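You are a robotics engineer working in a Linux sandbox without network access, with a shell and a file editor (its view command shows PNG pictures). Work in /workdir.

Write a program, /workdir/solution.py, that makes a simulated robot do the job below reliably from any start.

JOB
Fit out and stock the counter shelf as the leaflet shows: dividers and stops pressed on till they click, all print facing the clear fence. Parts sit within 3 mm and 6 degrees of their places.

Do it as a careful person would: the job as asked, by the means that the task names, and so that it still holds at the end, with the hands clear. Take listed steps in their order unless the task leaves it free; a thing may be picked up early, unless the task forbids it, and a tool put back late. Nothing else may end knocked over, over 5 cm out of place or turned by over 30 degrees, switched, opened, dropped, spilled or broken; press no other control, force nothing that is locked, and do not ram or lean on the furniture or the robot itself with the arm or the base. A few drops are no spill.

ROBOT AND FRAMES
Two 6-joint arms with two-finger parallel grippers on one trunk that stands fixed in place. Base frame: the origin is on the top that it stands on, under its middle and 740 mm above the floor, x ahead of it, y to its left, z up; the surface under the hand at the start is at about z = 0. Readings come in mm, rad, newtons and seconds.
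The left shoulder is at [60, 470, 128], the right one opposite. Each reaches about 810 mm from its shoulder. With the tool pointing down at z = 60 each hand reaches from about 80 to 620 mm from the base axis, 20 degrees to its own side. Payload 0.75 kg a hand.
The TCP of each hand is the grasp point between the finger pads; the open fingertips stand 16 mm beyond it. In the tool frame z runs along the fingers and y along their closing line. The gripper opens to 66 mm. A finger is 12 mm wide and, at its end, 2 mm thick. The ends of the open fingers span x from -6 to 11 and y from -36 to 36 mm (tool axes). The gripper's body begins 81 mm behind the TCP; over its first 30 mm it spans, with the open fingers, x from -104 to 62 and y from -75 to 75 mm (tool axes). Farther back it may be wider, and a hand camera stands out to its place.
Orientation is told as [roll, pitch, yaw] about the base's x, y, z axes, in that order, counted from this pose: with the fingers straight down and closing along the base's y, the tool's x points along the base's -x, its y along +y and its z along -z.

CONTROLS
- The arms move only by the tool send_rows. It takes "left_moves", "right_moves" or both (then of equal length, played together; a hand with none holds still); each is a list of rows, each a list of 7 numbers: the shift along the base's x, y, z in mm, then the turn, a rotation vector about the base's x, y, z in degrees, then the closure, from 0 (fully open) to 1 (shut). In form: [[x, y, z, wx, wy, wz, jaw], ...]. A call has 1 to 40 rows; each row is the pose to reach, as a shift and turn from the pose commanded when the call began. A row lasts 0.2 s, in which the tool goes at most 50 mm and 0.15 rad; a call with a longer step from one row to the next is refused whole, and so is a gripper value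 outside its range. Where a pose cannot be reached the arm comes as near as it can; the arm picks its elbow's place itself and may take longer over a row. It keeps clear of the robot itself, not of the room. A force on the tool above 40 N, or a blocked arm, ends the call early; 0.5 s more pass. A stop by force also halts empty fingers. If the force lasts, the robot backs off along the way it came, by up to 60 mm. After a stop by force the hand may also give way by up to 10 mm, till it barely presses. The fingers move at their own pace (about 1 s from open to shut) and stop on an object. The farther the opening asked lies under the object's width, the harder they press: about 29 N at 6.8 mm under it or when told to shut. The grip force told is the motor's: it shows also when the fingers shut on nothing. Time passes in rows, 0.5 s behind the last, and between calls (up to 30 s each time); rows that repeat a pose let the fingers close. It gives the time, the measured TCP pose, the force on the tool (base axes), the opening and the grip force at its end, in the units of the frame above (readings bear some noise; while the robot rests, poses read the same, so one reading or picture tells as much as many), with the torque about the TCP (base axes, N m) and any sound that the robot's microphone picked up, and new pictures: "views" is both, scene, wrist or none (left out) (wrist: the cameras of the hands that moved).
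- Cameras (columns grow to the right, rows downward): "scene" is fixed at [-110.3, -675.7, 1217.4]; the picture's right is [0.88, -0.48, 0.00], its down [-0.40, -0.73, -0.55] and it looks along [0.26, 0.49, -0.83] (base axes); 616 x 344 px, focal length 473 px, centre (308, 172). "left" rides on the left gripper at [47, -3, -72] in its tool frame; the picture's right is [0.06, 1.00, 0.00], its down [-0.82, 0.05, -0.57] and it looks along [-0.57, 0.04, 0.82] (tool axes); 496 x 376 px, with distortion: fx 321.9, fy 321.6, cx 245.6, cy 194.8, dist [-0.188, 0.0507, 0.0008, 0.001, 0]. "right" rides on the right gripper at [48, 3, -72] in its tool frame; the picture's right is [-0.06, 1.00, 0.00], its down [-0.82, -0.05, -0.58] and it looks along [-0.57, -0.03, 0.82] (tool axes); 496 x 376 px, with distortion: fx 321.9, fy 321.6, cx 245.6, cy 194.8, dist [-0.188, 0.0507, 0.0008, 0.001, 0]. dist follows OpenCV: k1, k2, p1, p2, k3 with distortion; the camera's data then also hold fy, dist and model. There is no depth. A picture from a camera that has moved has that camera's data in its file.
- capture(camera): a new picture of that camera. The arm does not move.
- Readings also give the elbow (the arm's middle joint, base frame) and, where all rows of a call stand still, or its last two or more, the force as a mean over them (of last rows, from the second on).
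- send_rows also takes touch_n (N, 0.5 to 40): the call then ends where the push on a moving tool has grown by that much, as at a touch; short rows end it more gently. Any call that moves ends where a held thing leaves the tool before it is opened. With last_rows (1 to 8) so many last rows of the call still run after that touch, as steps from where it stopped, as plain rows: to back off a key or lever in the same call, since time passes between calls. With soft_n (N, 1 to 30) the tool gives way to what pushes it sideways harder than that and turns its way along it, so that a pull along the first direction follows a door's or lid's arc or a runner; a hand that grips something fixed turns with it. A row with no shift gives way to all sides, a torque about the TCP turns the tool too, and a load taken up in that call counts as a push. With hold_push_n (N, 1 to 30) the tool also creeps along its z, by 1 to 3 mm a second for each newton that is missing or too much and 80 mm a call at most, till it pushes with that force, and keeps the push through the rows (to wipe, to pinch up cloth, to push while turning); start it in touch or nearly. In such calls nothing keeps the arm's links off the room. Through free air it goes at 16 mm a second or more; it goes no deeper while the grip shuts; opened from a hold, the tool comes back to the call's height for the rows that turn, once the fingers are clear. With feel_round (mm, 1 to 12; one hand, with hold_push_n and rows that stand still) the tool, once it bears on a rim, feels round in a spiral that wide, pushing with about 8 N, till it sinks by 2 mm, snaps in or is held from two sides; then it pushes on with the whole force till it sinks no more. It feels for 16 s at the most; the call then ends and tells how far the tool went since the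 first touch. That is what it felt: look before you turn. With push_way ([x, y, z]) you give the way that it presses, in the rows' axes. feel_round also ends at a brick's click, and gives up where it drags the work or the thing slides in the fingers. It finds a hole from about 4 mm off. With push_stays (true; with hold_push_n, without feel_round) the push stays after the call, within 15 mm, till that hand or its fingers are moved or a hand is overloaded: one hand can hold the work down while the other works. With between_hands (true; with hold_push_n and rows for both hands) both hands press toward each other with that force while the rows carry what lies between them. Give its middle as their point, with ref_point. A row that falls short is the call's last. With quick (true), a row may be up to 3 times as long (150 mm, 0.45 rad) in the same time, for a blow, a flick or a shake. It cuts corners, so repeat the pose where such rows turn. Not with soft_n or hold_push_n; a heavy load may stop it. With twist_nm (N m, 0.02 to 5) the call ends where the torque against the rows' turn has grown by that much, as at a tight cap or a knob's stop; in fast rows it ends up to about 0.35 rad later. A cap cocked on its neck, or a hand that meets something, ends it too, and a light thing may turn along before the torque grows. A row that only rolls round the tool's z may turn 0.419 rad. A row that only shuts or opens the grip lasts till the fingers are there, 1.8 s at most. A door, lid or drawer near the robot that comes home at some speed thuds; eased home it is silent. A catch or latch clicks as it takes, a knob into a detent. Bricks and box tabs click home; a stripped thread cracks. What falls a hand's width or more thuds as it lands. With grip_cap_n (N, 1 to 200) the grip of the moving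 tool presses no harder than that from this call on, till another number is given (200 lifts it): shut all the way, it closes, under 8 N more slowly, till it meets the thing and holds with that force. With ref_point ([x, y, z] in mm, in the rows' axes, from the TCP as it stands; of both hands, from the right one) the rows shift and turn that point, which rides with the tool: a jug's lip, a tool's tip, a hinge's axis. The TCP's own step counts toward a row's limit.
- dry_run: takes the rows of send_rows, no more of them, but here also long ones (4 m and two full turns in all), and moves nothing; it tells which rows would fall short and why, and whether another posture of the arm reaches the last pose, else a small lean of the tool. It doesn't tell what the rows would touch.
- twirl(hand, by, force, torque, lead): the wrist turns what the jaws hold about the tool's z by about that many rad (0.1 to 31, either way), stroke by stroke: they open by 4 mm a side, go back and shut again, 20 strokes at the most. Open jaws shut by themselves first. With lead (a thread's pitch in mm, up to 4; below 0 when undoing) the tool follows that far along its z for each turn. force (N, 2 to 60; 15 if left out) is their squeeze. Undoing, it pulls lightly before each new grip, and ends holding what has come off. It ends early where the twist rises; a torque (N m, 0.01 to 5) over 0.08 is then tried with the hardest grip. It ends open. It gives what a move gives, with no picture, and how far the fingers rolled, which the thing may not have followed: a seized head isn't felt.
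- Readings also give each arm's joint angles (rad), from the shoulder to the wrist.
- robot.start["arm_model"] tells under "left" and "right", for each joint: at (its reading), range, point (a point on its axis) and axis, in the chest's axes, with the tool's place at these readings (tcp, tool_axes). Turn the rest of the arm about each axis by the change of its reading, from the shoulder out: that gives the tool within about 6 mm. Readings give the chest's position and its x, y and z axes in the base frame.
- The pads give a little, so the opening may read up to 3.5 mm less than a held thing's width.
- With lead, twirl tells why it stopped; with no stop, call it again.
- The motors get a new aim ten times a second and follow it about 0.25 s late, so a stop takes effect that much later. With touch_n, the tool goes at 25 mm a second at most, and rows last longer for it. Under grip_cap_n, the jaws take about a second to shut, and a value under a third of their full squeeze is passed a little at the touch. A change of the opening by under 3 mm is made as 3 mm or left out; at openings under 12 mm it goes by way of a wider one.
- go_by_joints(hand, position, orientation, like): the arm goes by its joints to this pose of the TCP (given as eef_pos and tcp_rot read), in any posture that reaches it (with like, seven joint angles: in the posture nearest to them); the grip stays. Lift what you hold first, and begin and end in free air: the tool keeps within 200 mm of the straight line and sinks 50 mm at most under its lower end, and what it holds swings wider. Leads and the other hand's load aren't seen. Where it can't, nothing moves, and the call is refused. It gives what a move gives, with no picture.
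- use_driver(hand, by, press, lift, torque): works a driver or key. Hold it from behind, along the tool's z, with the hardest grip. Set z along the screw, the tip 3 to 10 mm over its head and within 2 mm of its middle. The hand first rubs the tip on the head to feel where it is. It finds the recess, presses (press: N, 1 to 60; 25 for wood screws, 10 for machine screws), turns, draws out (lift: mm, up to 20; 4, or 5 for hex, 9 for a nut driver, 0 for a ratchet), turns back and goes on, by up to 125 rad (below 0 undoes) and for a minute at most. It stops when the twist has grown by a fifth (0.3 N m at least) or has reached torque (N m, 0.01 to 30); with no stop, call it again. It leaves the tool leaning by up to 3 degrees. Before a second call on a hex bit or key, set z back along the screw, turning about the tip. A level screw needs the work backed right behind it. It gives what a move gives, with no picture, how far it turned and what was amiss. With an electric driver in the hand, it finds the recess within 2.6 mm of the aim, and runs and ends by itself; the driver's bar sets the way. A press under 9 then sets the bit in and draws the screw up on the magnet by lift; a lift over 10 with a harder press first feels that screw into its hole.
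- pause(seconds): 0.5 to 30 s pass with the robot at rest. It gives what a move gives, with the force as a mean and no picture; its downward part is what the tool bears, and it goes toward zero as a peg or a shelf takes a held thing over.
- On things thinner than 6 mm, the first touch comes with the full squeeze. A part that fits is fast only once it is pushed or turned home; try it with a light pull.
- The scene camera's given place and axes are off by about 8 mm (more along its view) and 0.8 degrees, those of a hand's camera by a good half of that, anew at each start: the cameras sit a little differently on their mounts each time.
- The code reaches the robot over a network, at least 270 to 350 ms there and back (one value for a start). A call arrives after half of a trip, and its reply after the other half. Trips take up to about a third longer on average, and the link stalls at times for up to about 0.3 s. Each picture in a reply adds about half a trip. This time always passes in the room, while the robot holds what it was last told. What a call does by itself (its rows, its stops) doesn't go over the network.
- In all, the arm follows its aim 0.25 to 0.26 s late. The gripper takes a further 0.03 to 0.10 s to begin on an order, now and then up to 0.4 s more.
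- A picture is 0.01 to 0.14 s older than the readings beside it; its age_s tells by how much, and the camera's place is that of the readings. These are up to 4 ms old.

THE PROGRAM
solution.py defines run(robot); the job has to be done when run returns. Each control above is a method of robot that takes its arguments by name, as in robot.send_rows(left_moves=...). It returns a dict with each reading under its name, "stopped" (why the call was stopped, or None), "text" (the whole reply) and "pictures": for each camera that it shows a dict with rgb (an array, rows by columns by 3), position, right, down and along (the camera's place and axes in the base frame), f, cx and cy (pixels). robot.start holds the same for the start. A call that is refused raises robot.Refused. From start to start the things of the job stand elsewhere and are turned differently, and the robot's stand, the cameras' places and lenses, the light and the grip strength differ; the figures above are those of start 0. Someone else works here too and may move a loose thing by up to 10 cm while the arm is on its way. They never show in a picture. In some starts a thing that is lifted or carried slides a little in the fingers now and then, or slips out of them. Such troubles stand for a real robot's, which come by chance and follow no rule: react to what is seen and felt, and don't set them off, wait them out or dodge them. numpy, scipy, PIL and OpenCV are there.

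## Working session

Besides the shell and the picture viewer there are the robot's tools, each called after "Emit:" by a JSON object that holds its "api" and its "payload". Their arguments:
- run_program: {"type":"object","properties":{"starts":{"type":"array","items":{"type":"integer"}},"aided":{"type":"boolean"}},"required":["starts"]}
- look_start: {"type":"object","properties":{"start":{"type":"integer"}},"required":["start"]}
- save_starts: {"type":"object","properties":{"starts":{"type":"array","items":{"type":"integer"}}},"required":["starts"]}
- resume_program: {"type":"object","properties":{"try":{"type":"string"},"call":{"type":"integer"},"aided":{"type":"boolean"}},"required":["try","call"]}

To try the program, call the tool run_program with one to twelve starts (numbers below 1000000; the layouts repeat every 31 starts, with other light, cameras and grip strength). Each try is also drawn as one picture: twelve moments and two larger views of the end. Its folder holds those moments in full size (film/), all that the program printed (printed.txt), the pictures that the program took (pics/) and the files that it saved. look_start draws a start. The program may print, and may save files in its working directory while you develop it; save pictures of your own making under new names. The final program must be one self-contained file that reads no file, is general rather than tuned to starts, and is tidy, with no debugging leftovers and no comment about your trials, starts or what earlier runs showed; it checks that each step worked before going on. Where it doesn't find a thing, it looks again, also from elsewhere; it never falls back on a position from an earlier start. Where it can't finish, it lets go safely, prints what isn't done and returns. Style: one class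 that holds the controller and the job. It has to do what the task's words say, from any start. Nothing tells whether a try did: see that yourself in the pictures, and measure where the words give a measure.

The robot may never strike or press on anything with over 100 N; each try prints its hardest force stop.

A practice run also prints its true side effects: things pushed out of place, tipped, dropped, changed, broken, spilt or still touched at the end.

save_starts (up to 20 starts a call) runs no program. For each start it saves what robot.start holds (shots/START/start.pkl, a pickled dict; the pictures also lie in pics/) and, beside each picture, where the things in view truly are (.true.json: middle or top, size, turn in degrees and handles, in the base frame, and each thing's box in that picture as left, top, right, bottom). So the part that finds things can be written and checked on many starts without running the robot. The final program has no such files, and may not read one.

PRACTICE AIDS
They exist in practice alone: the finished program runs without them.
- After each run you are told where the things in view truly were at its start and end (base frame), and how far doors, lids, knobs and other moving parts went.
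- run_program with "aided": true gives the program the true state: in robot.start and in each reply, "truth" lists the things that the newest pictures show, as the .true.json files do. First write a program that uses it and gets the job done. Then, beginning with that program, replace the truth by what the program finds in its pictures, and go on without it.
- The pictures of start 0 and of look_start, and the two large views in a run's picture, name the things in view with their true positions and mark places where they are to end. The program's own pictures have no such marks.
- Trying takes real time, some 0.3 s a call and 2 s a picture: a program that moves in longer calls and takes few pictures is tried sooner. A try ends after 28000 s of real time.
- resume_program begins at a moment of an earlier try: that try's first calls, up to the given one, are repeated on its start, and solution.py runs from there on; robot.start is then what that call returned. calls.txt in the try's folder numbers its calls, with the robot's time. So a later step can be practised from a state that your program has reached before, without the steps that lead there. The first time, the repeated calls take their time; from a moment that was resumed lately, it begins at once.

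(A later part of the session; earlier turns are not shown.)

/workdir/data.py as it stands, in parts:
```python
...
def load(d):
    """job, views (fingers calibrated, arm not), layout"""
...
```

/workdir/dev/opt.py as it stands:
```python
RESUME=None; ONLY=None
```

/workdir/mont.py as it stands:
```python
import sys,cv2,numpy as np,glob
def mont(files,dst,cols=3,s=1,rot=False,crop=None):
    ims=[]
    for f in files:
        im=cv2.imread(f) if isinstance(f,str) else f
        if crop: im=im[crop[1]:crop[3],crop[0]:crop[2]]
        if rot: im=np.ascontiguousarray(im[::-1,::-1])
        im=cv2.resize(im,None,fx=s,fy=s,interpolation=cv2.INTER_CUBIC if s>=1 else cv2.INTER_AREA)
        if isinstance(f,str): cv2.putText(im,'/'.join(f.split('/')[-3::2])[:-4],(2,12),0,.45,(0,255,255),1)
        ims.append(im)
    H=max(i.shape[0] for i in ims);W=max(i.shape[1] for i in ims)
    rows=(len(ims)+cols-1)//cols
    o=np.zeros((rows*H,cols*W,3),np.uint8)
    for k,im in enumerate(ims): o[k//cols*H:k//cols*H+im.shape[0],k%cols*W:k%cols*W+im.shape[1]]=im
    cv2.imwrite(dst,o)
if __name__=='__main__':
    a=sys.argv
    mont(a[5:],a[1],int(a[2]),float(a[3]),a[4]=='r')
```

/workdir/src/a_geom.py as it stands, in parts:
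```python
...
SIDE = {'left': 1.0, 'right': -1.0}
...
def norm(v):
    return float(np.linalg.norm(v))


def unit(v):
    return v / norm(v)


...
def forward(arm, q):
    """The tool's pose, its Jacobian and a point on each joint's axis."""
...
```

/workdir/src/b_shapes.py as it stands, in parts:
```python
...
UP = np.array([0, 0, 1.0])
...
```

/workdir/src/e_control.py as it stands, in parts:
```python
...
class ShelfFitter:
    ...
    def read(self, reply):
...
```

```bash
cd /workdir && cat > u3.py <<'EOF'
exec(open('data.py').read())
D,arms=pickle.load(open('dry_d.pkl','rb'))
o=[]
for name,mode,q,T,bad,last in D:
    if bad and -1.05<q[0]<1.3:
        s=SIDE[name]; J=forward(arms[name],q)[2]; c=np.array([60,s*470,0]); r=(T[:3,3]-c)*(1,1,0); u=unit(r)
        o.append((round(T[2,3]),round(np.degrees(np.arcsin(-T[:3,2]@u))),round(norm(r)),q.round(2).tolist(),(T[:3,3]-c)[:2].round().tolist(),round(norm(J[4]-J[1])),round(np.degrees(np.arctan2(T[:3,0]@np.cross(UP,u),T[:3,0]@u)))))
for x in sorted(o)[:150]: print(*x)
print(max(q[0] for n,m,q,T,b,l in D if not b and q[2]<2.3), sorted(q[0] for n,m,q,T,b,l in D if b and m==1 and q[2]<2.3)[:10])
print(forward(arms['left'],np.zeros(6))[2])
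EOF
python3 u3.py
```

```text
20 -29 212 [-0.67, -0.45, 2.9, 0.73, 0.26, -1.01] [185.0, 103.0] 132 169
20 -27 196 [0.53, -0.45, 2.9, -0.9, 0.49, 1.58] [194.0, 29.0] 131 155
20 -27 252 [1.09, -0.24, 2.74, 0.99, 0.37, 1.6] [59.0, 245.0] 177 23
20 -24 228 [0.62, -0.27, 2.77, 0.95, 0.53, 1.35] [125.0, -191.0] 170 -35
20 -22 188 [0.38, -0.37, 2.85, 0.85, 0.69, -1.95] [115.0, -149.0] 148 138
20 -21 196 [0.15, -0.33, 2.82, 0.86, 0.68, -1.97] [156.0, -119.0] 156 136
20 -20 188 [0.43, -0.33, 2.82, 0.83, 0.73, -2.02] [104.0, 156.0] 155 -133
20 -19 196 [0.72, -0.3, 2.79, -0.84, 0.72, 2.03] [192.0, -38.0] 163 -132
20 -19 204 [0.09, -0.27, 2.77, -0.84, 0.72, -1.11] [187.0, 81.0] 171 49
20 -15 172 [1.26, -0.53, 2.85, -0.06, 0.56, 0.17] [59.0, -161.0] 148 -175
20 -15 188 [-0.52, -0.45, 2.8, 0.02, 0.53, -0.07] [164.0, 92.0] 161 178
20 -13 172 [1.12, -0.48, 2.82, -0.29, 0.62, 0.94] [104.0, 137.0] 155 150
20 -12 180 [-0.03, -0.42, 2.78, -0.34, 0.64, 1.16] [174.0, 46.0] 167 -141
20 -11 196 [0.75, -0.19, 2.69, -0.72, 0.85, -0.9] [192.0, -42.0] 193 67
20 -8 188 [-0.89, -0.32, 2.71, 0.39, 0.72, -1.58] [153.0, 109.0] 187 121
20 -5 188 [0.09, -0.14, 2.64, 0.63, 0.93, -2.36] [154.0, -108.0] 206 101
20 0 132 [-0.2, -0.5, 2.8, -0.0, 0.84, -0.08] [129.0, 26.0] 161 175
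20 0 132 [1.06, -0.5, 2.8, -0.0, 0.84, -0.04] [65.0, 115.0] 161 -178
20 0 140 [-0.53, -0.46, 2.78, 0.0, 0.83, 0.19] [121.0, -70.0] 168 169
20 0 140 [-0.07, -0.46, 2.78, 0.0, 0.83, 0.13] [140.0, 11.0] 167 -173
20 0 140 [-0.04, -0.46, 2.78, -0.0, 0.83, -2.9] [140.0, -5.0] 167 -14
20 0 140 [0.47, -0.46, 2.78, 0.0, 0.83, 0.28] [125.0, -63.0] 168 -164
20 0 140 [0.84, -0.46, 2.78, 0.0, 0.83, 2.63] [93.0, 104.0] 167 29
20 0 140 [1.03, -0.46, 2.78, 0.0, 0.83, 2.85] [73.0, -120.0] 167 -17
20 0 140 [1.25, -0.46, 2.78, 0.0, 0.83, 2.81] [44.0, 133.0] 167 19
20 0 148 [-0.16, -0.43, 2.76, 0.0, 0.81, 2.96] [146.0, 24.0] 174 -11
20 0 148 [-0.07, -0.43, 2.75, 0.0, 0.81, 0.41] [148.0, -9.0] 174 156
20 0 148 [0.15, -0.43, 2.76, -0.0, 0.81, -2.62] [146.0, 22.0] 174 -30
20 0 148 [0.4, -0.43, 2.75, 0.0, 0.81, 0.51] [136.0, -58.0] 174 -151
20 0 148 [1.16, -0.43, 2.75, -0.0, 0.81, -0.63] [59.0, 136.0] 174 -144
20 0 156 [-0.06, -0.39, 2.73, -0.0, 0.8, -2.61] [156.0, -10.0] 181 -31
20 0 156 [0.23, -0.39, 2.73, -0.0, 0.8, -2.4] [152.0, 36.0] 181 -43
20 0 156 [0.39, -0.39, 2.73, -0.0, 0.8, -2.49] [144.0, -59.0] 181 37
20 0 156 [1.26, -0.39, 2.73, 0.0, 0.8, 1.27] [48.0, -148.0] 181 -107
20 0 164 [-0.53, -0.36, 2.71, 0.0, 0.8, 2.32] [141.0, -83.0] 188 47
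20 0 164 [-0.37, -0.36, 2.71, 0.0, 0.8, 0.64] [153.0, 59.0] 188 -143
20 0 164 [-0.02, -0.36, 2.71, 0.0, 0.8, 2.26] [164.0, -3.0] 188 50
20 0 164 [0.04, -0.36, 2.71, -0.0, 0.8, -2.08] [164.0, -7.0] 188 61
20 0 164 [0.26, -0.36, 2.71, -0.0, 0.8, -0.56] [159.0, -42.0] 188 148
20 0 164 [0.47, -0.36, 2.71, -0.0, 0.8, -2.38] [146.0, -74.0] 188 44
20 0 164 [0.55, -0.36, 2.71, -0.0, 0.8, -0.6] [140.0, 86.0] 188 -145
20 0 164 [1.29, -0.3, 2.69, -0.33, 0.86, 2.11] [91.0, -136.0] 192 -90
20 0 172 [-0.48, -0.33, 2.68, -0.0, 0.79, -2.07] [153.0, -79.0] 195 -61
20 0 172 [-0.23, -0.33, 2.68, -0.0, 0.79, -1.22] [168.0, -39.0] 195 -110
20 0 172 [0.48, -0.33, 2.68, -0.0, 0.79, -0.81] [153.0, 79.0] 195 -134
20 0 172 [0.54, -0.33, 2.68, -0.0, 0.79, -1.89] [148.0, 88.0] 195 -72
20 0 172 [0.57, -0.33, 2.68, 0.0, 0.79, 0.77] [145.0, -93.0] 195 -136
20 0 172 [0.72, -0.33, 2.68, 0.0, 0.79, 1.36] [130.0, -113.0] 195 -102
20 0 172 [0.76, -0.33, 2.68, -0.0, 0.79, -1.7] [125.0, -118.0] 195 82
20 0 172 [0.9, -0.33, 2.68, 0.0, 0.79, 1.05] [107.0, 135.0] 195 120
20 0 172 [1.04, -0.33, 2.68, 0.0, 0.79, 1.71] [87.0, 148.0] 195 82
20 0 180 [-0.67, -0.3, 2.66, -0.0, 0.78, -1.11] [141.0, 111.0] 202 116
20 0 180 [0.65, -0.3, 2.66, -0.0, 0.78, -1.04] [143.0, 109.0] 202 -121
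20 1 172 [-1.02, -0.13, 2.63, 0.53, 1.0, 0.65] [151.0, 83.0] 211 -91
20 1 172 [0.82, -0.27, 2.66, -0.33, 0.86, 2.14] [148.0, -87.0] 201 -87
20 3 172 [1.11, -0.11, 2.6, -0.5, 1.02, -0.62] [140.0, 99.0] 218 -96
20 4 172 [-0.42, -0.23, 2.63, -0.29, 0.9, -0.86] [133.0, -109.0] 209 -104
20 4 172 [0.3, -0.23, 2.63, 0.29, 0.9, -2.29] [146.0, -92.0] 210 75
20 6 172 [-0.75, -0.08, 2.57, 0.46, 1.05, 0.57] [165.0, 48.0] 226 -102
20 8 156 [-0.18, -0.24, 2.64, 0.22, 0.95, -2.52] [156.0, -8.0] 207 57
20 8 156 [1.1, -0.24, 2.64, 0.22, 0.95, 0.59] [37.0, 151.0] 208 125
20 15 116 [1.26, -0.32, 2.71, 0.01, 1.02, 0.03] [33.0, -111.0] 188 -177
20 15 124 [0.7, -0.29, 2.68, -0.04, 1.01, -0.11] [99.0, -74.0] 195 169
20 17 148 [0.35, -0.06, 2.55, 0.3, 1.13, -2.78] [112.0, -97.0] 232 53
20 20 148 [-0.37, -0.05, 2.53, -0.26, 1.14, -0.32] [114.0, -94.0] 238 -134
20 25 132 [1.02, -0.06, 2.55, 0.17, 1.16, 0.2] [41.0, 125.0] 233 149
20 29 116 [0.16, -0.09, 2.58, 0.06, 1.17, 0.07] [112.0, -29.0] 224 -168
60 -30 148 [-0.11, -1.07, 2.95, -0.27, 0.79, 0.53] [138.0, -53.0] 117 172
60 -30 212 [0.43, -0.65, 2.82, 0.26, 0.47, 2.7] [182.0, -108.0] 155 -7
60 -28 196 [0.71, -0.69, 2.84, 0.54, 0.63, 2.11] [103.0, 167.0] 150 19
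60 -26 156 [-0.99, -0.84, 2.89, 0.59, 0.92, -1.41] [144.0, 59.0] 133 152
60 -24 164 [-0.0, -0.71, 2.85, 0.63, 0.93, -1.63] [134.0, -95.0] 147 143
60 -15 124 [0.91, -0.96, 2.86, 0.04, 0.99, -0.16] [71.0, -102.0] 145 175
60 -12 148 [-0.07, -0.73, 2.78, 0.25, 0.94, 2.1] [145.0, 30.0] 167 36
60 -11 164 [-0.65, -0.44, 2.7, 0.57, 1.1, -2.15] [164.0, -4.0] 189 -112
60 -10 156 [1.04, -0.65, 2.74, 0.29, 0.95, -1.26] [35.0, 152.0] 177 -134
60 -10 164 [-0.72, -0.61, 2.73, 0.29, 0.93, 1.89] [148.0, 70.0] 183 -46
60 -10 164 [-0.2, -0.6, 2.72, -0.3, 0.94, -1.8] [144.0, 78.0] 185 50
60 -9 172 [-0.07, -0.38, 2.66, -0.57, 1.09, 2.18] [135.0, -106.0] 201 107
60 -8 156 [0.4, -0.61, 2.72, -0.31, 0.98, 1.48] [156.0, 12.0] 184 123
60 -8 164 [0.35, -0.4, 2.67, -0.55, 1.12, 2.22] [158.0, 42.0] 198 -106
60 -7 164 [-0.52, -0.39, 2.67, 0.55, 1.13, 0.9] [163.0, -14.0] 200 -76
60 -6 164 [0.5, -0.53, 2.68, -0.31, 0.99, -1.49] [161.0, -30.0] 196 66
60 -6 164 [1.19, -0.53, 2.68, -0.31, 0.99, 1.64] [105.0, -126.0] 196 -114
60 0 132 [-0.68, -0.64, 2.71, -0.0, 1.07, -0.23] [103.0, 83.0] 187 167
60 0 132 [-0.47, -0.64, 2.71, 0.0, 1.07, 0.36] [118.0, -59.0] 187 159
60 0 132 [-0.02, -0.64, 2.71, 0.0, 1.07, 0.21] [132.0, -2.0] 187 168
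60 0 132 [0.19, -0.64, 2.71, -0.0, 1.07, -2.63] [130.0, 25.0] 186 -29
60 0 132 [0.51, -0.64, 2.71, 0.0, 1.07, 0.51] [115.0, 64.0] 187 151
60 0 132 [0.67, -0.64, 2.71, 0.0, 1.07, 0.23] [104.0, -82.0] 187 -167
60 0 132 [1.13, -0.64, 2.71, -0.0, 1.07, -0.45] [56.0, 120.0] 186 -154
60 0 140 [-0.14, -0.6, 2.69, -0.0, 1.05, -0.77] [139.0, -20.0] 192 -136
60 0 140 [0.02, -0.6, 2.69, -0.0, 1.05, -0.4] [140.0, -3.0] 192 157
60 0 140 [0.85, -0.6, 2.69, 0.0, 1.05, 2.41] [92.0, 106.0] 192 42
60 0 140 [0.89, -0.6, 2.69, 0.0, 1.05, 2.47] [88.0, -109.0] 192 -38
60 0 140 [0.95, -0.6, 2.69, 0.0, 1.05, 2.37] [81.0, -114.0] 192 -44
60 0 140 [1.11, -0.6, 2.69, 0.0, 1.05, 0.4] [62.0, -126.0] 192 -157
60 0 148 [-0.2, -0.56, 2.67, -0.0, 1.03, -0.97] [145.0, 29.0] 198 125
60 0 148 [-0.04, -0.56, 2.67, 0.0, 1.03, 2.07] [148.0, -5.0] 198 61
60 0 148 [-0.02, -0.56, 2.67, -0.0, 1.03, -0.92] [148.0, 4.0] 198 127
60 0 148 [0.07, -0.56, 2.67, 0.0, 1.03, 0.92] [148.0, 11.0] 198 127
60 0 148 [0.14, -0.56, 2.67, 0.0, 1.03, 0.89] [147.0, -20.0] 198 -129
60 0 148 [0.35, -0.56, 2.67, 0.0, 1.03, 0.74] [139.0, -51.0] 198 -137
60 0 156 [-0.25, -0.53, 2.65, -0.0, 1.02, -1.1] [151.0, -39.0] 204 -117
60 0 156 [-0.13, -0.53, 2.65, 0.0, 1.02, 1.85] [155.0, 20.0] 204 -74
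60 0 156 [-0.08, -0.53, 2.65, 0.0, 1.02, 0.94] [156.0, -12.0] 204 126
60 0 156 [0.01, -0.53, 2.65, 0.0, 1.02, 1.9] [156.0, -2.0] 204 -71
60 0 156 [0.05, -0.53, 2.65, -0.0, 1.02, -2.25] [156.0, -8.0] 204 51
60 0 156 [0.38, -0.53, 2.65, -0.0, 1.02, -0.93] [145.0, 57.0] 204 -127
60 0 156 [0.47, -0.53, 2.65, -0.0, 1.02, -2.15] [139.0, -70.0] 204 57
60 0 156 [0.58, -0.53, 2.65, 0.0, 1.02, 2.15] [130.0, 86.0] 204 57
60 0 156 [0.72, -0.53, 2.65, 0.0, 1.02, 2.07] [118.0, -102.0] 204 -61
60 0 156 [0.79, -0.53, 2.65, -0.0, 1.02, -1.15] [109.0, 111.0] 204 -114
60 0 156 [1.13, -0.53, 2.65, 0.0, 1.02, 1.22] [67.0, 141.0] 204 110
60 0 156 [1.15, -0.53, 2.65, 0.0, 1.02, 1.72] [64.0, -142.0] 204 -82
60 0 164 [-0.3, -0.49, 2.63, -0.0, 1.01, -1.51] [157.0, 48.0] 210 94
60 0 164 [-0.26, -0.49, 2.63, 0.0, 1.0, 1.98] [158.0, 43.0] 210 -67
60 0 164 [0.37, -0.49, 2.63, 0.0, 1.0, 1.73] [153.0, -59.0] 210 -81
60 0 164 [0.44, -0.49, 2.63, -0.0, 1.01, -1.42] [148.0, -70.0] 210 99
60 0 164 [0.52, -0.49, 2.63, 0.0, 1.01, 1.29] [142.0, 82.0] 210 106
60 0 164 [0.55, -0.49, 2.63, 0.0, 1.01, 1.48] [140.0, -86.0] 210 -95
60 0 164 [0.71, -0.49, 2.63, 0.0, 1.0, 1.95] [124.0, 107.0] 210 68
60 3 148 [-0.2, -0.46, 2.63, 0.25, 1.11, -2.23] [147.0, -16.0] 209 77
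60 4 156 [-0.11, -0.42, 2.61, 0.25, 1.11, 0.9] [154.0, -27.0] 216 -105
60 7 148 [0.11, -0.41, 2.6, -0.21, 1.14, -0.71] [146.0, 21.0] 218 118
60 7 156 [-0.76, -0.38, 2.58, 0.21, 1.13, -2.42] [136.0, -77.0] 224 -62
60 8 156 [-0.93, -0.38, 2.58, 0.21, 1.14, 0.69] [120.0, -100.0] 225 120
60 10 156 [-0.05, -0.23, 2.53, -0.37, 1.26, 2.57] [137.0, -76.0] 237 70
60 11 148 [0.65, -0.37, 2.57, 0.15, 1.17, 0.49] [99.0, 110.0] 226 137
60 12 132 [0.13, -0.42, 2.61, 0.12, 1.19, 0.4] [126.0, 39.0] 216 144
60 12 140 [-0.02, -0.39, 2.59, 0.13, 1.18, -2.72] [138.0, -21.0] 222 37
60 12 148 [0.19, -0.24, 2.54, -0.34, 1.27, -0.52] [143.0, -38.0] 235 -114
60 13 132 [-0.12, -0.41, 2.6, -0.11, 1.2, -0.34] [127.0, -35.0] 218 -149
60 15 124 [-0.57, -0.43, 2.61, 0.05, 1.22, -2.99] [109.0, 60.0] 215 14
60 15 156 [0.29, -0.19, 2.49, 0.31, 1.29, 0.47] [121.0, -98.0] 249 -122
60 16 156 [-0.58, -0.18, 2.48, 0.3, 1.29, -2.69] [152.0, 33.0] 251 55
60 17 148 [0.47, -0.2, 2.51, 0.29, 1.3, -2.7] [97.0, 112.0] 244 -55
60 20 140 [-0.28, -0.2, 2.51, 0.24, 1.32, -2.78] [140.0, 8.0] 244 -47
60 20 140 [0.2, -0.2, 2.51, -0.24, 1.32, 2.78] [139.0, 20.0] 244 -47
60 27 132 [0.83, -0.18, 2.49, -0.12, 1.35, 2.96] [105.0, 80.0] 250 24
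60 27 132 [0.86, -0.18, 2.49, -0.11, 1.35, 2.97] [102.0, 84.0] 250 23
60 28 132 [-0.48, -0.18, 2.48, 0.11, 1.35, 0.16] [125.0, -42.0] 251 159
60 28 132 [-0.32, -0.18, 2.48, 0.11, 1.35, -2.98] [130.0, 22.0] 251 21
100 -30 116 [1.19, -1.36, 2.85, -0.26, 1.19, 0.54] [84.0, -81.0] 146 -176
100 -28 116 [-0.8, -1.22, 2.84, 0.51, 1.4, -1.37] [114.0, 21.0] 150 -161
100 -26 124 [-0.27, -1.06, 2.81, 0.53, 1.36, -1.55] [98.0, 76.0] 158 -150
100 -26 132 [1.09, -1.03, 2.81, -0.53, 1.28, -1.67] [127.0, -34.0] 160 29
100 -25 124 [-0.77, -1.05, 2.81, 0.54, 1.36, 1.55] [122.0, -19.0] 159 -31
100 -16 124 [0.98, -0.8, 2.73, -0.51, 1.39, 2.0] [123.0, 12.0] 181 124
100 -15 92 [1.02, -1.21, 2.77, -0.05, 1.32, 0.18] [55.0, -73.0] 170 -176
1.365359277150687 [np.float64(1.33963780722761), np.float64(1.3400350417793385), np.float64(1.34011960882239), np.float64(1.3404188550038947), np.float64(1.3407186709027652), np.float64(1.3408032024622916), np.float64(1.3409092865176537), np.float64(1.3409131202764726), np.float64(1.3409898918097707), np.float64(1.3410069212447053)]
[[ 60.  470.1  80. ]
 [ 60.  470.1 128. ]
 [119.6 470.1 428. ]
 [119.6 470.1 627.9]
 [119.5 470.1 728. ]
 [119.5 470.1 832.8]]
```

```bash
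cd /workdir && ls && wc -l src/*.py dev/*.py && cat mk.sh build.py
```

```text
base.py
build.py
bundle.py
data.py
dev
dry_d.pkl
ed.py
mk.sh
mont.py
o0.txt
o1.txt
off.py
p1.pkl
p2.pkl
pf.pkl
pf2.pkl
pics
runs
shelf_fit.py
shelfposes.pkl
shots
solution.py
src
start0
t1.py
t10.py
t11.py
t12.py
t13.py
t14.py
t15.py
t16.py
t17.py
t18.py
t19.py
t2.py
t20.py
t21.py
t22.py
t3.py
t4.py
t5.py
t6.py
t7.py
t8.py
t9.py
u1.py
u2.py
u3.py
v
view.py
vis.py
vis0.py
   237 src/a_geom.py
   134 src/b_shapes.py
   185 src/c_vision.py
   192 src/c_wsearch.py
   151 src/d_paths.py
   159 src/d_plan.py
   331 src/e_control.py
   309 src/f_job.py
    10 dev/cal.py
    16 dev/grip.py
    36 dev/log.py
   106 dev/main.py
     1 dev/opt.py
    16 dev/probe.py
    19 dev/survey.py
    45 dev/x1.py
    22 dev/x2.py
    24 dev/x3.py
    23 dev/x4.py
  2016 total
#!/bin/bash
# mk.sh [RESUME tuple] [ONLY tuple]
cd /workdir; echo "RESUME=${1:-None}; ONLY=${2:-None}" > dev/opt.py; python3 build.py dev/log.py dev/opt.py dev/main.py $3
"""build.py [dev file ...]: src/*.py (+ dev files) -> solution.py"""
import sys,glob
def source(): return ''.join(open(f).read() for f in sorted(glob.glob('/workdir/src/*.py')))
if __name__=='__main__':
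    s=source()+''.join('\n\n'+open(f).read() for f in sys.argv[1:])
    compile(s,'solution.py','exec'); open('/workdir/solution.py','w').write(s); print(len(s.splitlines()),'lines')
```

```bash
cd /workdir && cat src/a_geom.py src/b_shapes.py
```

```text
"""Fits out and stocks the counter shelf as its leaflet shows.

Lengths are in mm, angles in rad unless they are named degrees; a pose is a 4 x 4 matrix.
"""
import itertools
from types import SimpleNamespace as Record

import cv2
import numpy as np
from scipy.optimize import least_squares
from scipy.spatial.transform import Rotation

HANDS = ('left', 'right')
SIDE = {'left': 1.0, 'right': -1.0}


# ---------------------------------------------------------------- poses

def turn(vector):
    return cv2.Rodrigues(np.asarray(vector, float))[0]


def turn_vector(R):
    return Rotation.from_matrix(R[:3, :3]).as_rotvec()


def pose(R=None, p=(0, 0, 0)):
    T = np.eye(4)
    T[:3, 3] = p
    if R is not None:
        T[:3, :3] = R[:3, :3]
    return T


def shift(x=0.0, y=0.0, z=0.0):
    return pose(None, (x, y, z))


def about(axis, degrees):
    return pose(turn(np.eye(3)['xyz'.index(axis)] * np.radians(degrees)))


def on_table(x, y, degrees):
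    return shift(x, y) @ about('z', degrees)


def inverse(T):
    return pose(T[:3, :3].T, -T[:3, :3].T @ T[:3, 3])


def rigid(T):
    return pose(turn(turn_vector(T)), T[:3, 3])


def apply(T, points):
    return np.asarray(points, float) @ T[:3, :3].T + T[:3, 3]


def from_twist(d):
    return pose(turn(d[3:]), d[:3])


def difference(A, B):
    """Shift and turn, in the base's axes, that lead from pose B to pose A."""
    return np.r_[A[:3, 3] - B[:3, 3], turn_vector(A[:3, :3] @ B[:3, :3].T)]


def moved(T, d):
    return pose(turn(d[3:]) @ T[:3, :3], T[:3, 3] + d[:3])


def heading(T):
    return np.degrees(np.arctan2(T[1, 0], T[0, 0]))


def levelled(T):
    return on_table(*T[:2, 3], heading(T))


def norm(v):
    return float(np.linalg.norm(v))


def unit(v):
    return v / norm(v)


def require(condition, trouble):
    if not condition:
        raise RuntimeError(trouble)


# ---------------------------------------------------------------- arms

JOINTS = [0, 1, 3, 4, 5, 6]
DOWN = about('y', 180)
DEAD_BAND = np.array([.004, .0105, .0045, .0015, .001, .0045])
STIFFNESS = np.array([90, 320, 280, 45, 98, 40.0])
TRIM = np.array([.015, .008, .012, .03, .03, .03])
POSE_WEIGHTS = np.array([1, 1, 1, 200, 200, 200.0])
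FULL_OPENING = 66.0
TIP = np.array([3.7, 0.0, 15.4])


def make_arm(model, chest):
    axes = np.array(model['axis'])[JOINTS]
    tool = Rotation.from_matrix(np.array(model['tool_axes']).T).as_matrix()
    limits = np.array(model['range'])[JOINTS] + [.08, -.08]
    limits[0], limits[2, 0], limits[4, 0] = (-1.1, 1.325), .55, .15
    return Record(zero=np.array(model['at'])[JOINTS], limits=limits,
                  points=np.array(model['point'])[JOINTS] + chest,
                  axes=axes / np.linalg.norm(axes, axis=1)[:, None],
                  tool=pose(tool, np.array(model['tcp']) + chest))


def forward(arm, q):
    """The tool's pose, its Jacobian and a point on each joint's axis."""
    R, p, axes, points = np.eye(3), np.zeros(3), [], []
    for axis, point, angle in zip(arm.axes, arm.points, q - arm.zero):
        axes.append(R @ axis)
        points.append(R @ point + p)
        R = R @ turn(axis * angle)
        p = points[-1] - R @ point
    T = pose(R, p) @ arm.tool
    axes, points = np.array(axes), np.array(points)
    return T, np.vstack([np.cross(axes, T[:3, 3] - points).T, axes.T]), points


def jacobian_at(arm, q, point):
    """The Jacobian of a point that is given in the tool's frame."""
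    T, J, _ = forward(arm, q)
    return np.vstack([J[:3] + np.cross(J[3:].T, T[:3, :3] @ point).T, J[3:]])


def solve_joints(arm, T, q):
    """Joint angles near q that bring the tool to T, or None."""
    before = np.inf
    for _ in range(40):
        now, J, _ = forward(arm, q)
        error = np.r_[T[:3, 3] - now[:3, 3], cv2.Rodrigues(T[:3, :3] @ now[:3, :3].T)[0][:, 0]] * POSE_WEIGHTS
        if norm(error) < .05:
            return q
        if abs(before - norm(error)) < .01 * norm(error):
            return None
        before, J = norm(error), J * POSE_WEIGHTS[:, None]
        step = np.linalg.solve(J.T @ J + 25 * np.eye(6), J.T @ error)
        q = np.clip(q + step * min(1, .5 / np.abs(step).max()), *arm.limits.T)
    return None


def natural_joints(arm, T):
    """The elbow-up posture with an untwisted forearm that brings the tool to T, or None."""
    wrist = T[:3, 3] - 200 * T[:3, 2] - arm.points[1]
    if not 170 < norm(wrist) < 606 or norm(wrist[:2]) < 140:
        return None
    bend = np.arccos(norm(wrist) / 606)
    q = np.array([np.arctan2(wrist[1], wrist[0]) * arm.axes[0, 2],
                  np.arccos(wrist[2] / norm(wrist)) - bend - .2, 2 * bend + .2, 0, 0, 0])
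    q[4] = np.pi - q[1] - q[2]
    roll = forward(arm, q)[0][:3, :3].T @ T[:3, :3]
    q[5] = np.arctan2(roll[1, 0] - roll[0, 1], roll[0, 0] + roll[1, 1]) * (arm.axes[5] @ arm.tool[:3, 2])
    q = solve_joints(arm, T, np.clip(q, *arm.limits.T))
    return q if q is not None and abs(q[3]) < 1.45 else None


# ---------------------------------------------------------------- solids
# A solid is a box, held as the matrix that maps the cube from -1 to 1 onto it.

def solid(T, low, high):
    low, high = np.array(low, float), np.array(high, float)
    return T @ shift(*(low + high) / 2) @ np.diag([*(high - low) / 2, 1])


def box_parts(solids):
    """Middles, axes and half sizes."""
    solids = np.reshape(solids, (-1, 4, 4))
    half = np.linalg.norm(solids[:, :3, :3], axis=1)
    return solids[:, :3, 3], solids[:, :3, :3] / half[:, None], half


def clearance(these, those, enough=60.0):
    """The least gap between two sets of solids, by separating axes; negative where they overlap."""
    (p, A, a), (q, B, b) = box_parts(these), box_parts(those)
    way = np.abs(np.einsum('ijk,jkl->ijl', p[:, None] - q, B)) - b
    i, j = np.nonzero(way.max(2) - np.linalg.norm(a, axis=1)[:, None] < enough)
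    if len(i) == 0:
        return enough
    A, a, b = A[i].transpose(0, 2, 1), a[i, :, None], b[j, None, :]
    R, t = A @ B[j], A @ (q[j] - p[i])[..., None]
    S, one, two = np.abs(R), [1, 2, 0], [2, 0, 1]
    own = np.abs(t) - a - (S * b).sum(2, keepdims=True)
    other = np.abs((t * R).sum(1, keepdims=True)) - (S * a).sum(1, keepdims=True) - b
    crossed = (np.abs(t[:, two] * R[:, one] - t[:, one] * R[:, two]) - a[:, one] * S[:, two] - a[:, two] * S[:, one]
               - b[..., one] * S[..., two] - b[..., two] * S[..., one] - .01) / np.sqrt(np.maximum(1 - R * R, 1e-6))
    return min(enough, np.max([gaps.max((1, 2)) for gaps in (own, other, crossed)], 0).min())


def lowest(solids):
    solids = np.reshape(solids, (-1, 4, 4))
    return (solids[:, 2, 3] - np.abs(solids[:, 2, :3]).sum(1)).min()


def hidden(eye, points, solids, grow=0.0):
    """Which points the solids hide from the eye."""
    out = np.zeros(len(points), bool)
    for middle, axes, half in zip(*box_parts(solids)):
        origin = (eye - middle) @ axes
        way = (points - eye) @ axes
        way[np.abs(way) < 1e-9] = 1e-9
        a, b = (-half - grow - origin) / way, (half + grow - origin) / way
        enter, leave = np.minimum(a, b).max(1), np.maximum(a, b).min(1)
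        out |= (enter < leave) & (enter < 1) & (leave > 0)
    return out


def finger_section(z, opening):
    """Span in x, and inner and outer y, of a finger at the tool's z."""
    back = min(TIP[2] - z, 68)
    return -2 - .42 * back, 9.2 + .28 * back, opening / 2 + .05 * back, opening / 2 + 2 + .42 * back


GRIPPER_BODY = np.array([solid(np.eye(4), low, high) for low, high in (
    ((-30, -75, -99), (20, 75, -74)), ((-42, -60, -102), (28, 60, -92)), ((18, -13, -94), (63, 13, -66)),
    ((-118, -28, -138), (14, 28, -96)), ((-43, -43, -228), (43, 43, -135)))])


def finger_solids(opening):
    solids, levels = [], (TIP[2], 11, 5, -2, -12, -24, -38, -74)
    for z1, z0 in zip(levels, levels[1:]):
        x0, x1, _, outer = finger_section(z0, opening)
        inner = finger_section(z1, opening)[2]
        solids += [solid(np.eye(4), (x0, inner, z0), (x1, outer, z1)), solid(np.eye(4), (x0, -outer, z0), (x1, -inner, z1))]
    return np.array(solids)


def gripper_solids(opening):
    return np.concatenate([GRIPPER_BODY, finger_solids(opening)])


# ---------------------------------------------------------------- shapes
# A shape holds its boxes and samples of its edges. Each sample is a row: point, tangent, the
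# normals of its two faces, the way to its brighter side (zero if unknown) and a weight.

UP = np.array([0, 0, 1.0])
NOWHERE = np.zeros(3)


def edge(a, b, normals, spacing, bright=NOWHERE, weight=1.0):
    a, b = np.array(a, float), np.array(b, float)
    count = max(1, round(norm(b - a) / spacing))
    return [np.r_[a + (b - a) * (k + .5) / count, (b - a) / norm(b - a), normals[0], normals[1], bright, weight]
            for k in range(count)]


def rectangle(x, y, a, b, z):
    return [(x - a, y - b, z), (x + a, y - b, z), (x + a, y + b, z), (x - a, y + b, z)]


def loft(rings, spacing, weights=1.0, lit=None):
    """Edges of the convex solid through rings of corners; lit is its 'cap' or 'band' if that is bright."""
    rings = np.array(rings, float)
    count, corners = rings.shape[:2]
    weights = np.broadcast_to(weights, count)

    def normal(*face):
        v = np.cross(face, np.roll(face, -1, 0)).sum(0)
        return v / norm(v) * np.sign(v @ (np.mean(face, 0) - rings.mean((0, 1))))

    faces = [[normal(*rings[0])] * corners]
    faces += [[normal(a[k - 1], a[k], b[k], b[k - 1]) for k in range(corners)] for a, b in zip(rings, rings[1:])]
    faces += [[normal(*rings[-1])] * corners]
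    rows = []
    for r, k in itertools.product(range(count), range(corners)):
        below, above, bright = faces[r][k], faces[r + 1][k], NOWHERE
        if lit == 'cap' and r == count - 1:
            bright = -below * (1, 1, 0)
        if lit == 'band' and max(below[2], above[2]) > .7:
            bright = -below if r == 0 else -above
        rows += edge(rings[r, k - 1], rings[r, k], (below, above), spacing, bright, weights[r])
        if r < count - 1:
            beside = faces[r + 1][(k + 1) % corners]
            if above @ beside < .5 and norm(rings[r + 1, k] - rings[r, k]) > 2.7:
                rows += edge(rings[r, k], rings[r + 1, k], (above, beside), spacing, NOWHERE, weights[r])
    return rows


def block(x, y, a, b, z0, z1, spacing, weights=1.0):
    rows = loft([rectangle(x, y, a, b, z0), rectangle(x, y, a, b, z1)], spacing, weights)
    return rows, [((x - a, y - b, z0), (x + a, y + b, z1))]


def slot(y, a, b, z0, z1, inner_a, inner_b, spacing):
    rows, boxes = block(0, y, a, b, z0, z1, spacing, (.5, 1))
    rim = np.array(rectangle(0, y, inner_a, inner_b, z1))
    for k in range(4):
        rows += edge(rim[k - 1], rim[k], (UP, UP), spacing, np.cross(rim[k] - rim[k - 1], UP))
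    return rows, boxes


def peg(x, y, a, b, spacing):
    rings = [rectangle(x, y, a, b, DECK), rectangle(x, y, a, b, PEG_TOP - 2.4),
             rectangle(x, y, a - .9, b - .9, PEG_TOP)]
    return loft(rings, spacing, (.4, .6, 1), 'cap'), [((x - a, y - b, DECK), (x + a, y + b, PEG_TOP - 2.4))]


def blade(a, z0, z1, radius, spacing, lit=None):
    """An upright plate, 3 mm thick, with rounded upper corners."""
    arc = [(a - radius * (1 - np.cos(t)), z1 - radius * (1 - np.sin(t))) for t in np.linspace(0, np.pi / 2, 5)]
    outline = [(-a, z0), (a, z0)] + arc + [(-x, z) for x, z in arc[::-1]]
    rows = loft([[(x, y, z) for x, z in outline] for y in (-1.5, 1.5)], spacing, 1.0, lit)
    return rows, [((-a, -1.5, z0), (a, 1.5, z1 - radius)), ((-a + .6 * radius, -1.5, z0), (a - .6 * radius, 1.5, z1))]


def shape_from(rows, solids):
    corners = np.vstack([apply(box, [(-1, -1, -1), (1, 1, 1)]) for box in solids] or [rows[:, :3]])
    return Record(rows=rows, points=rows[:, :3], tangents=rows[:, 3:6], normals=(rows[:, 6:9], rows[:, 9:12]),
                  bright=rows[:, 12:15], weights=rows[:, 15], solids=np.array(solids),
                  low=corners.min(0), high=corners.max(0), middle=(corners.min(0) + corners.max(0)) / 2)


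def make_shape(*pieces):
    return shape_from(np.array([row for piece in pieces for row in piece[0]]),
                      [solid(np.eye(4), *box) for piece in pieces for box in piece[1]])


def joined(shape, part, T):
    """The shape with a part added at this pose."""
    vectors = part.rows[:, 3:15].reshape(-1, 4, 3) @ T[:3, :3].T
    rows = np.c_[apply(T, part.points), vectors.reshape(-1, 12), part.weights / 2]
    return shape_from(np.vstack([shape.rows, rows]), [*shape.solids, *T @ part.solids])


def finger_edges(opening):
    rows, back = [], (-UP, -UP)
    for side in (1, -1):
        far, near = np.array([[-1.9, side * (opening / 2 + .55), TIP[2]], [8.26, side * (opening / 2 + 1.5), TIP[2]]])
        outer, inner = np.array([5, side * 10.95, -25]), np.array([-12.55, side * 3.45, -35])
        rows += edge(near + .08 * outer, near + outer, back, 1.5, (1, 0, 0))
        rows += edge(far + .06 * inner, far + inner, back, 1.5, (0, -side, 0))
        rows += edge(far + (1.5, 0, 0), far + (9.5, 0, 0), back, 1.3, (0, -side, 0))
    return make_shape((rows, []))


# The shelf's frame: x along it, y from the fence back to the header, z up from the table.
DECK, PEG_TOP = 18.0, 26.0
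RAILS, RAIL_Y = (-133.5, -24.5, 44.5, 133.5), .3
STUDS, STUD_Y = (-79.0, 10.0, 89.0), 1.0
FENCE_Y, HEADER_Y, PACK_Y = -64.2, 66.7, -32.6
# The holder's frame: x along it, y from its fence to its header, z up from the table.
HOLDER_FLOOR, HOLDER_SLOTS = 8.0, 24.0
PACK_SIZES = {'green': (90, 45, 68), 'blue': (50, 45, 90), 'red': (70, 45, 75)}

SHAPES = {
    'shelf': make_shape(block(0, 0, 148.2, 78.2, 3, DECK, 5, (.3, 1)),
                        slot(FENCE_Y, 140, 6.4, DECK, 28, 136, 2.7, 5),
                        slot(HEADER_Y, 94.8, 6.4, DECK, 38, 90.9, 2.5, 5),
                        *[peg(x, RAIL_Y, 2.75, 45, 4) for x in RAILS],
                        *[peg(x, STUD_Y, 11.8, 4.3, 3) for x in STUDS]),
    'holder': make_shape(block(0, 0, 144.8, 37.3, 0, HOLDER_FLOOR, 5, (.4, 1)),
                         block(0, -HOLDER_SLOTS, 140.5, 7, HOLDER_FLOOR, 24.4, 5),
                         block(0, HOLDER_SLOTS, 95.5, 7, HOLDER_FLOOR, 24.4, 5)),
    'stop': make_shape(block(0, 0, 16, 8.2, 0, 11, 2), blade(16, 11, 42, 8, 2)),
    'divider': make_shape(block(0, 0, 48.9, 7, 0, 10.8, 3, .7), blade(54, 10.8, 55, 12.2, 3, 'band')),
    'fence': make_shape(block(0, 0, 135, 2, 0, 34, 4)),
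    'header': make_shape(block(0, 0, 90, 2, 0, 135, 4)),
    **{kind: make_shape(block(0, 0, a / 2, b / 2, 0, c, 3, (.5, 1))) for kind, (a, b, c) in PACK_SIZES.items()},
}


def solids_of(kind, T):
    return list(T @ SHAPES[kind].solids)
```

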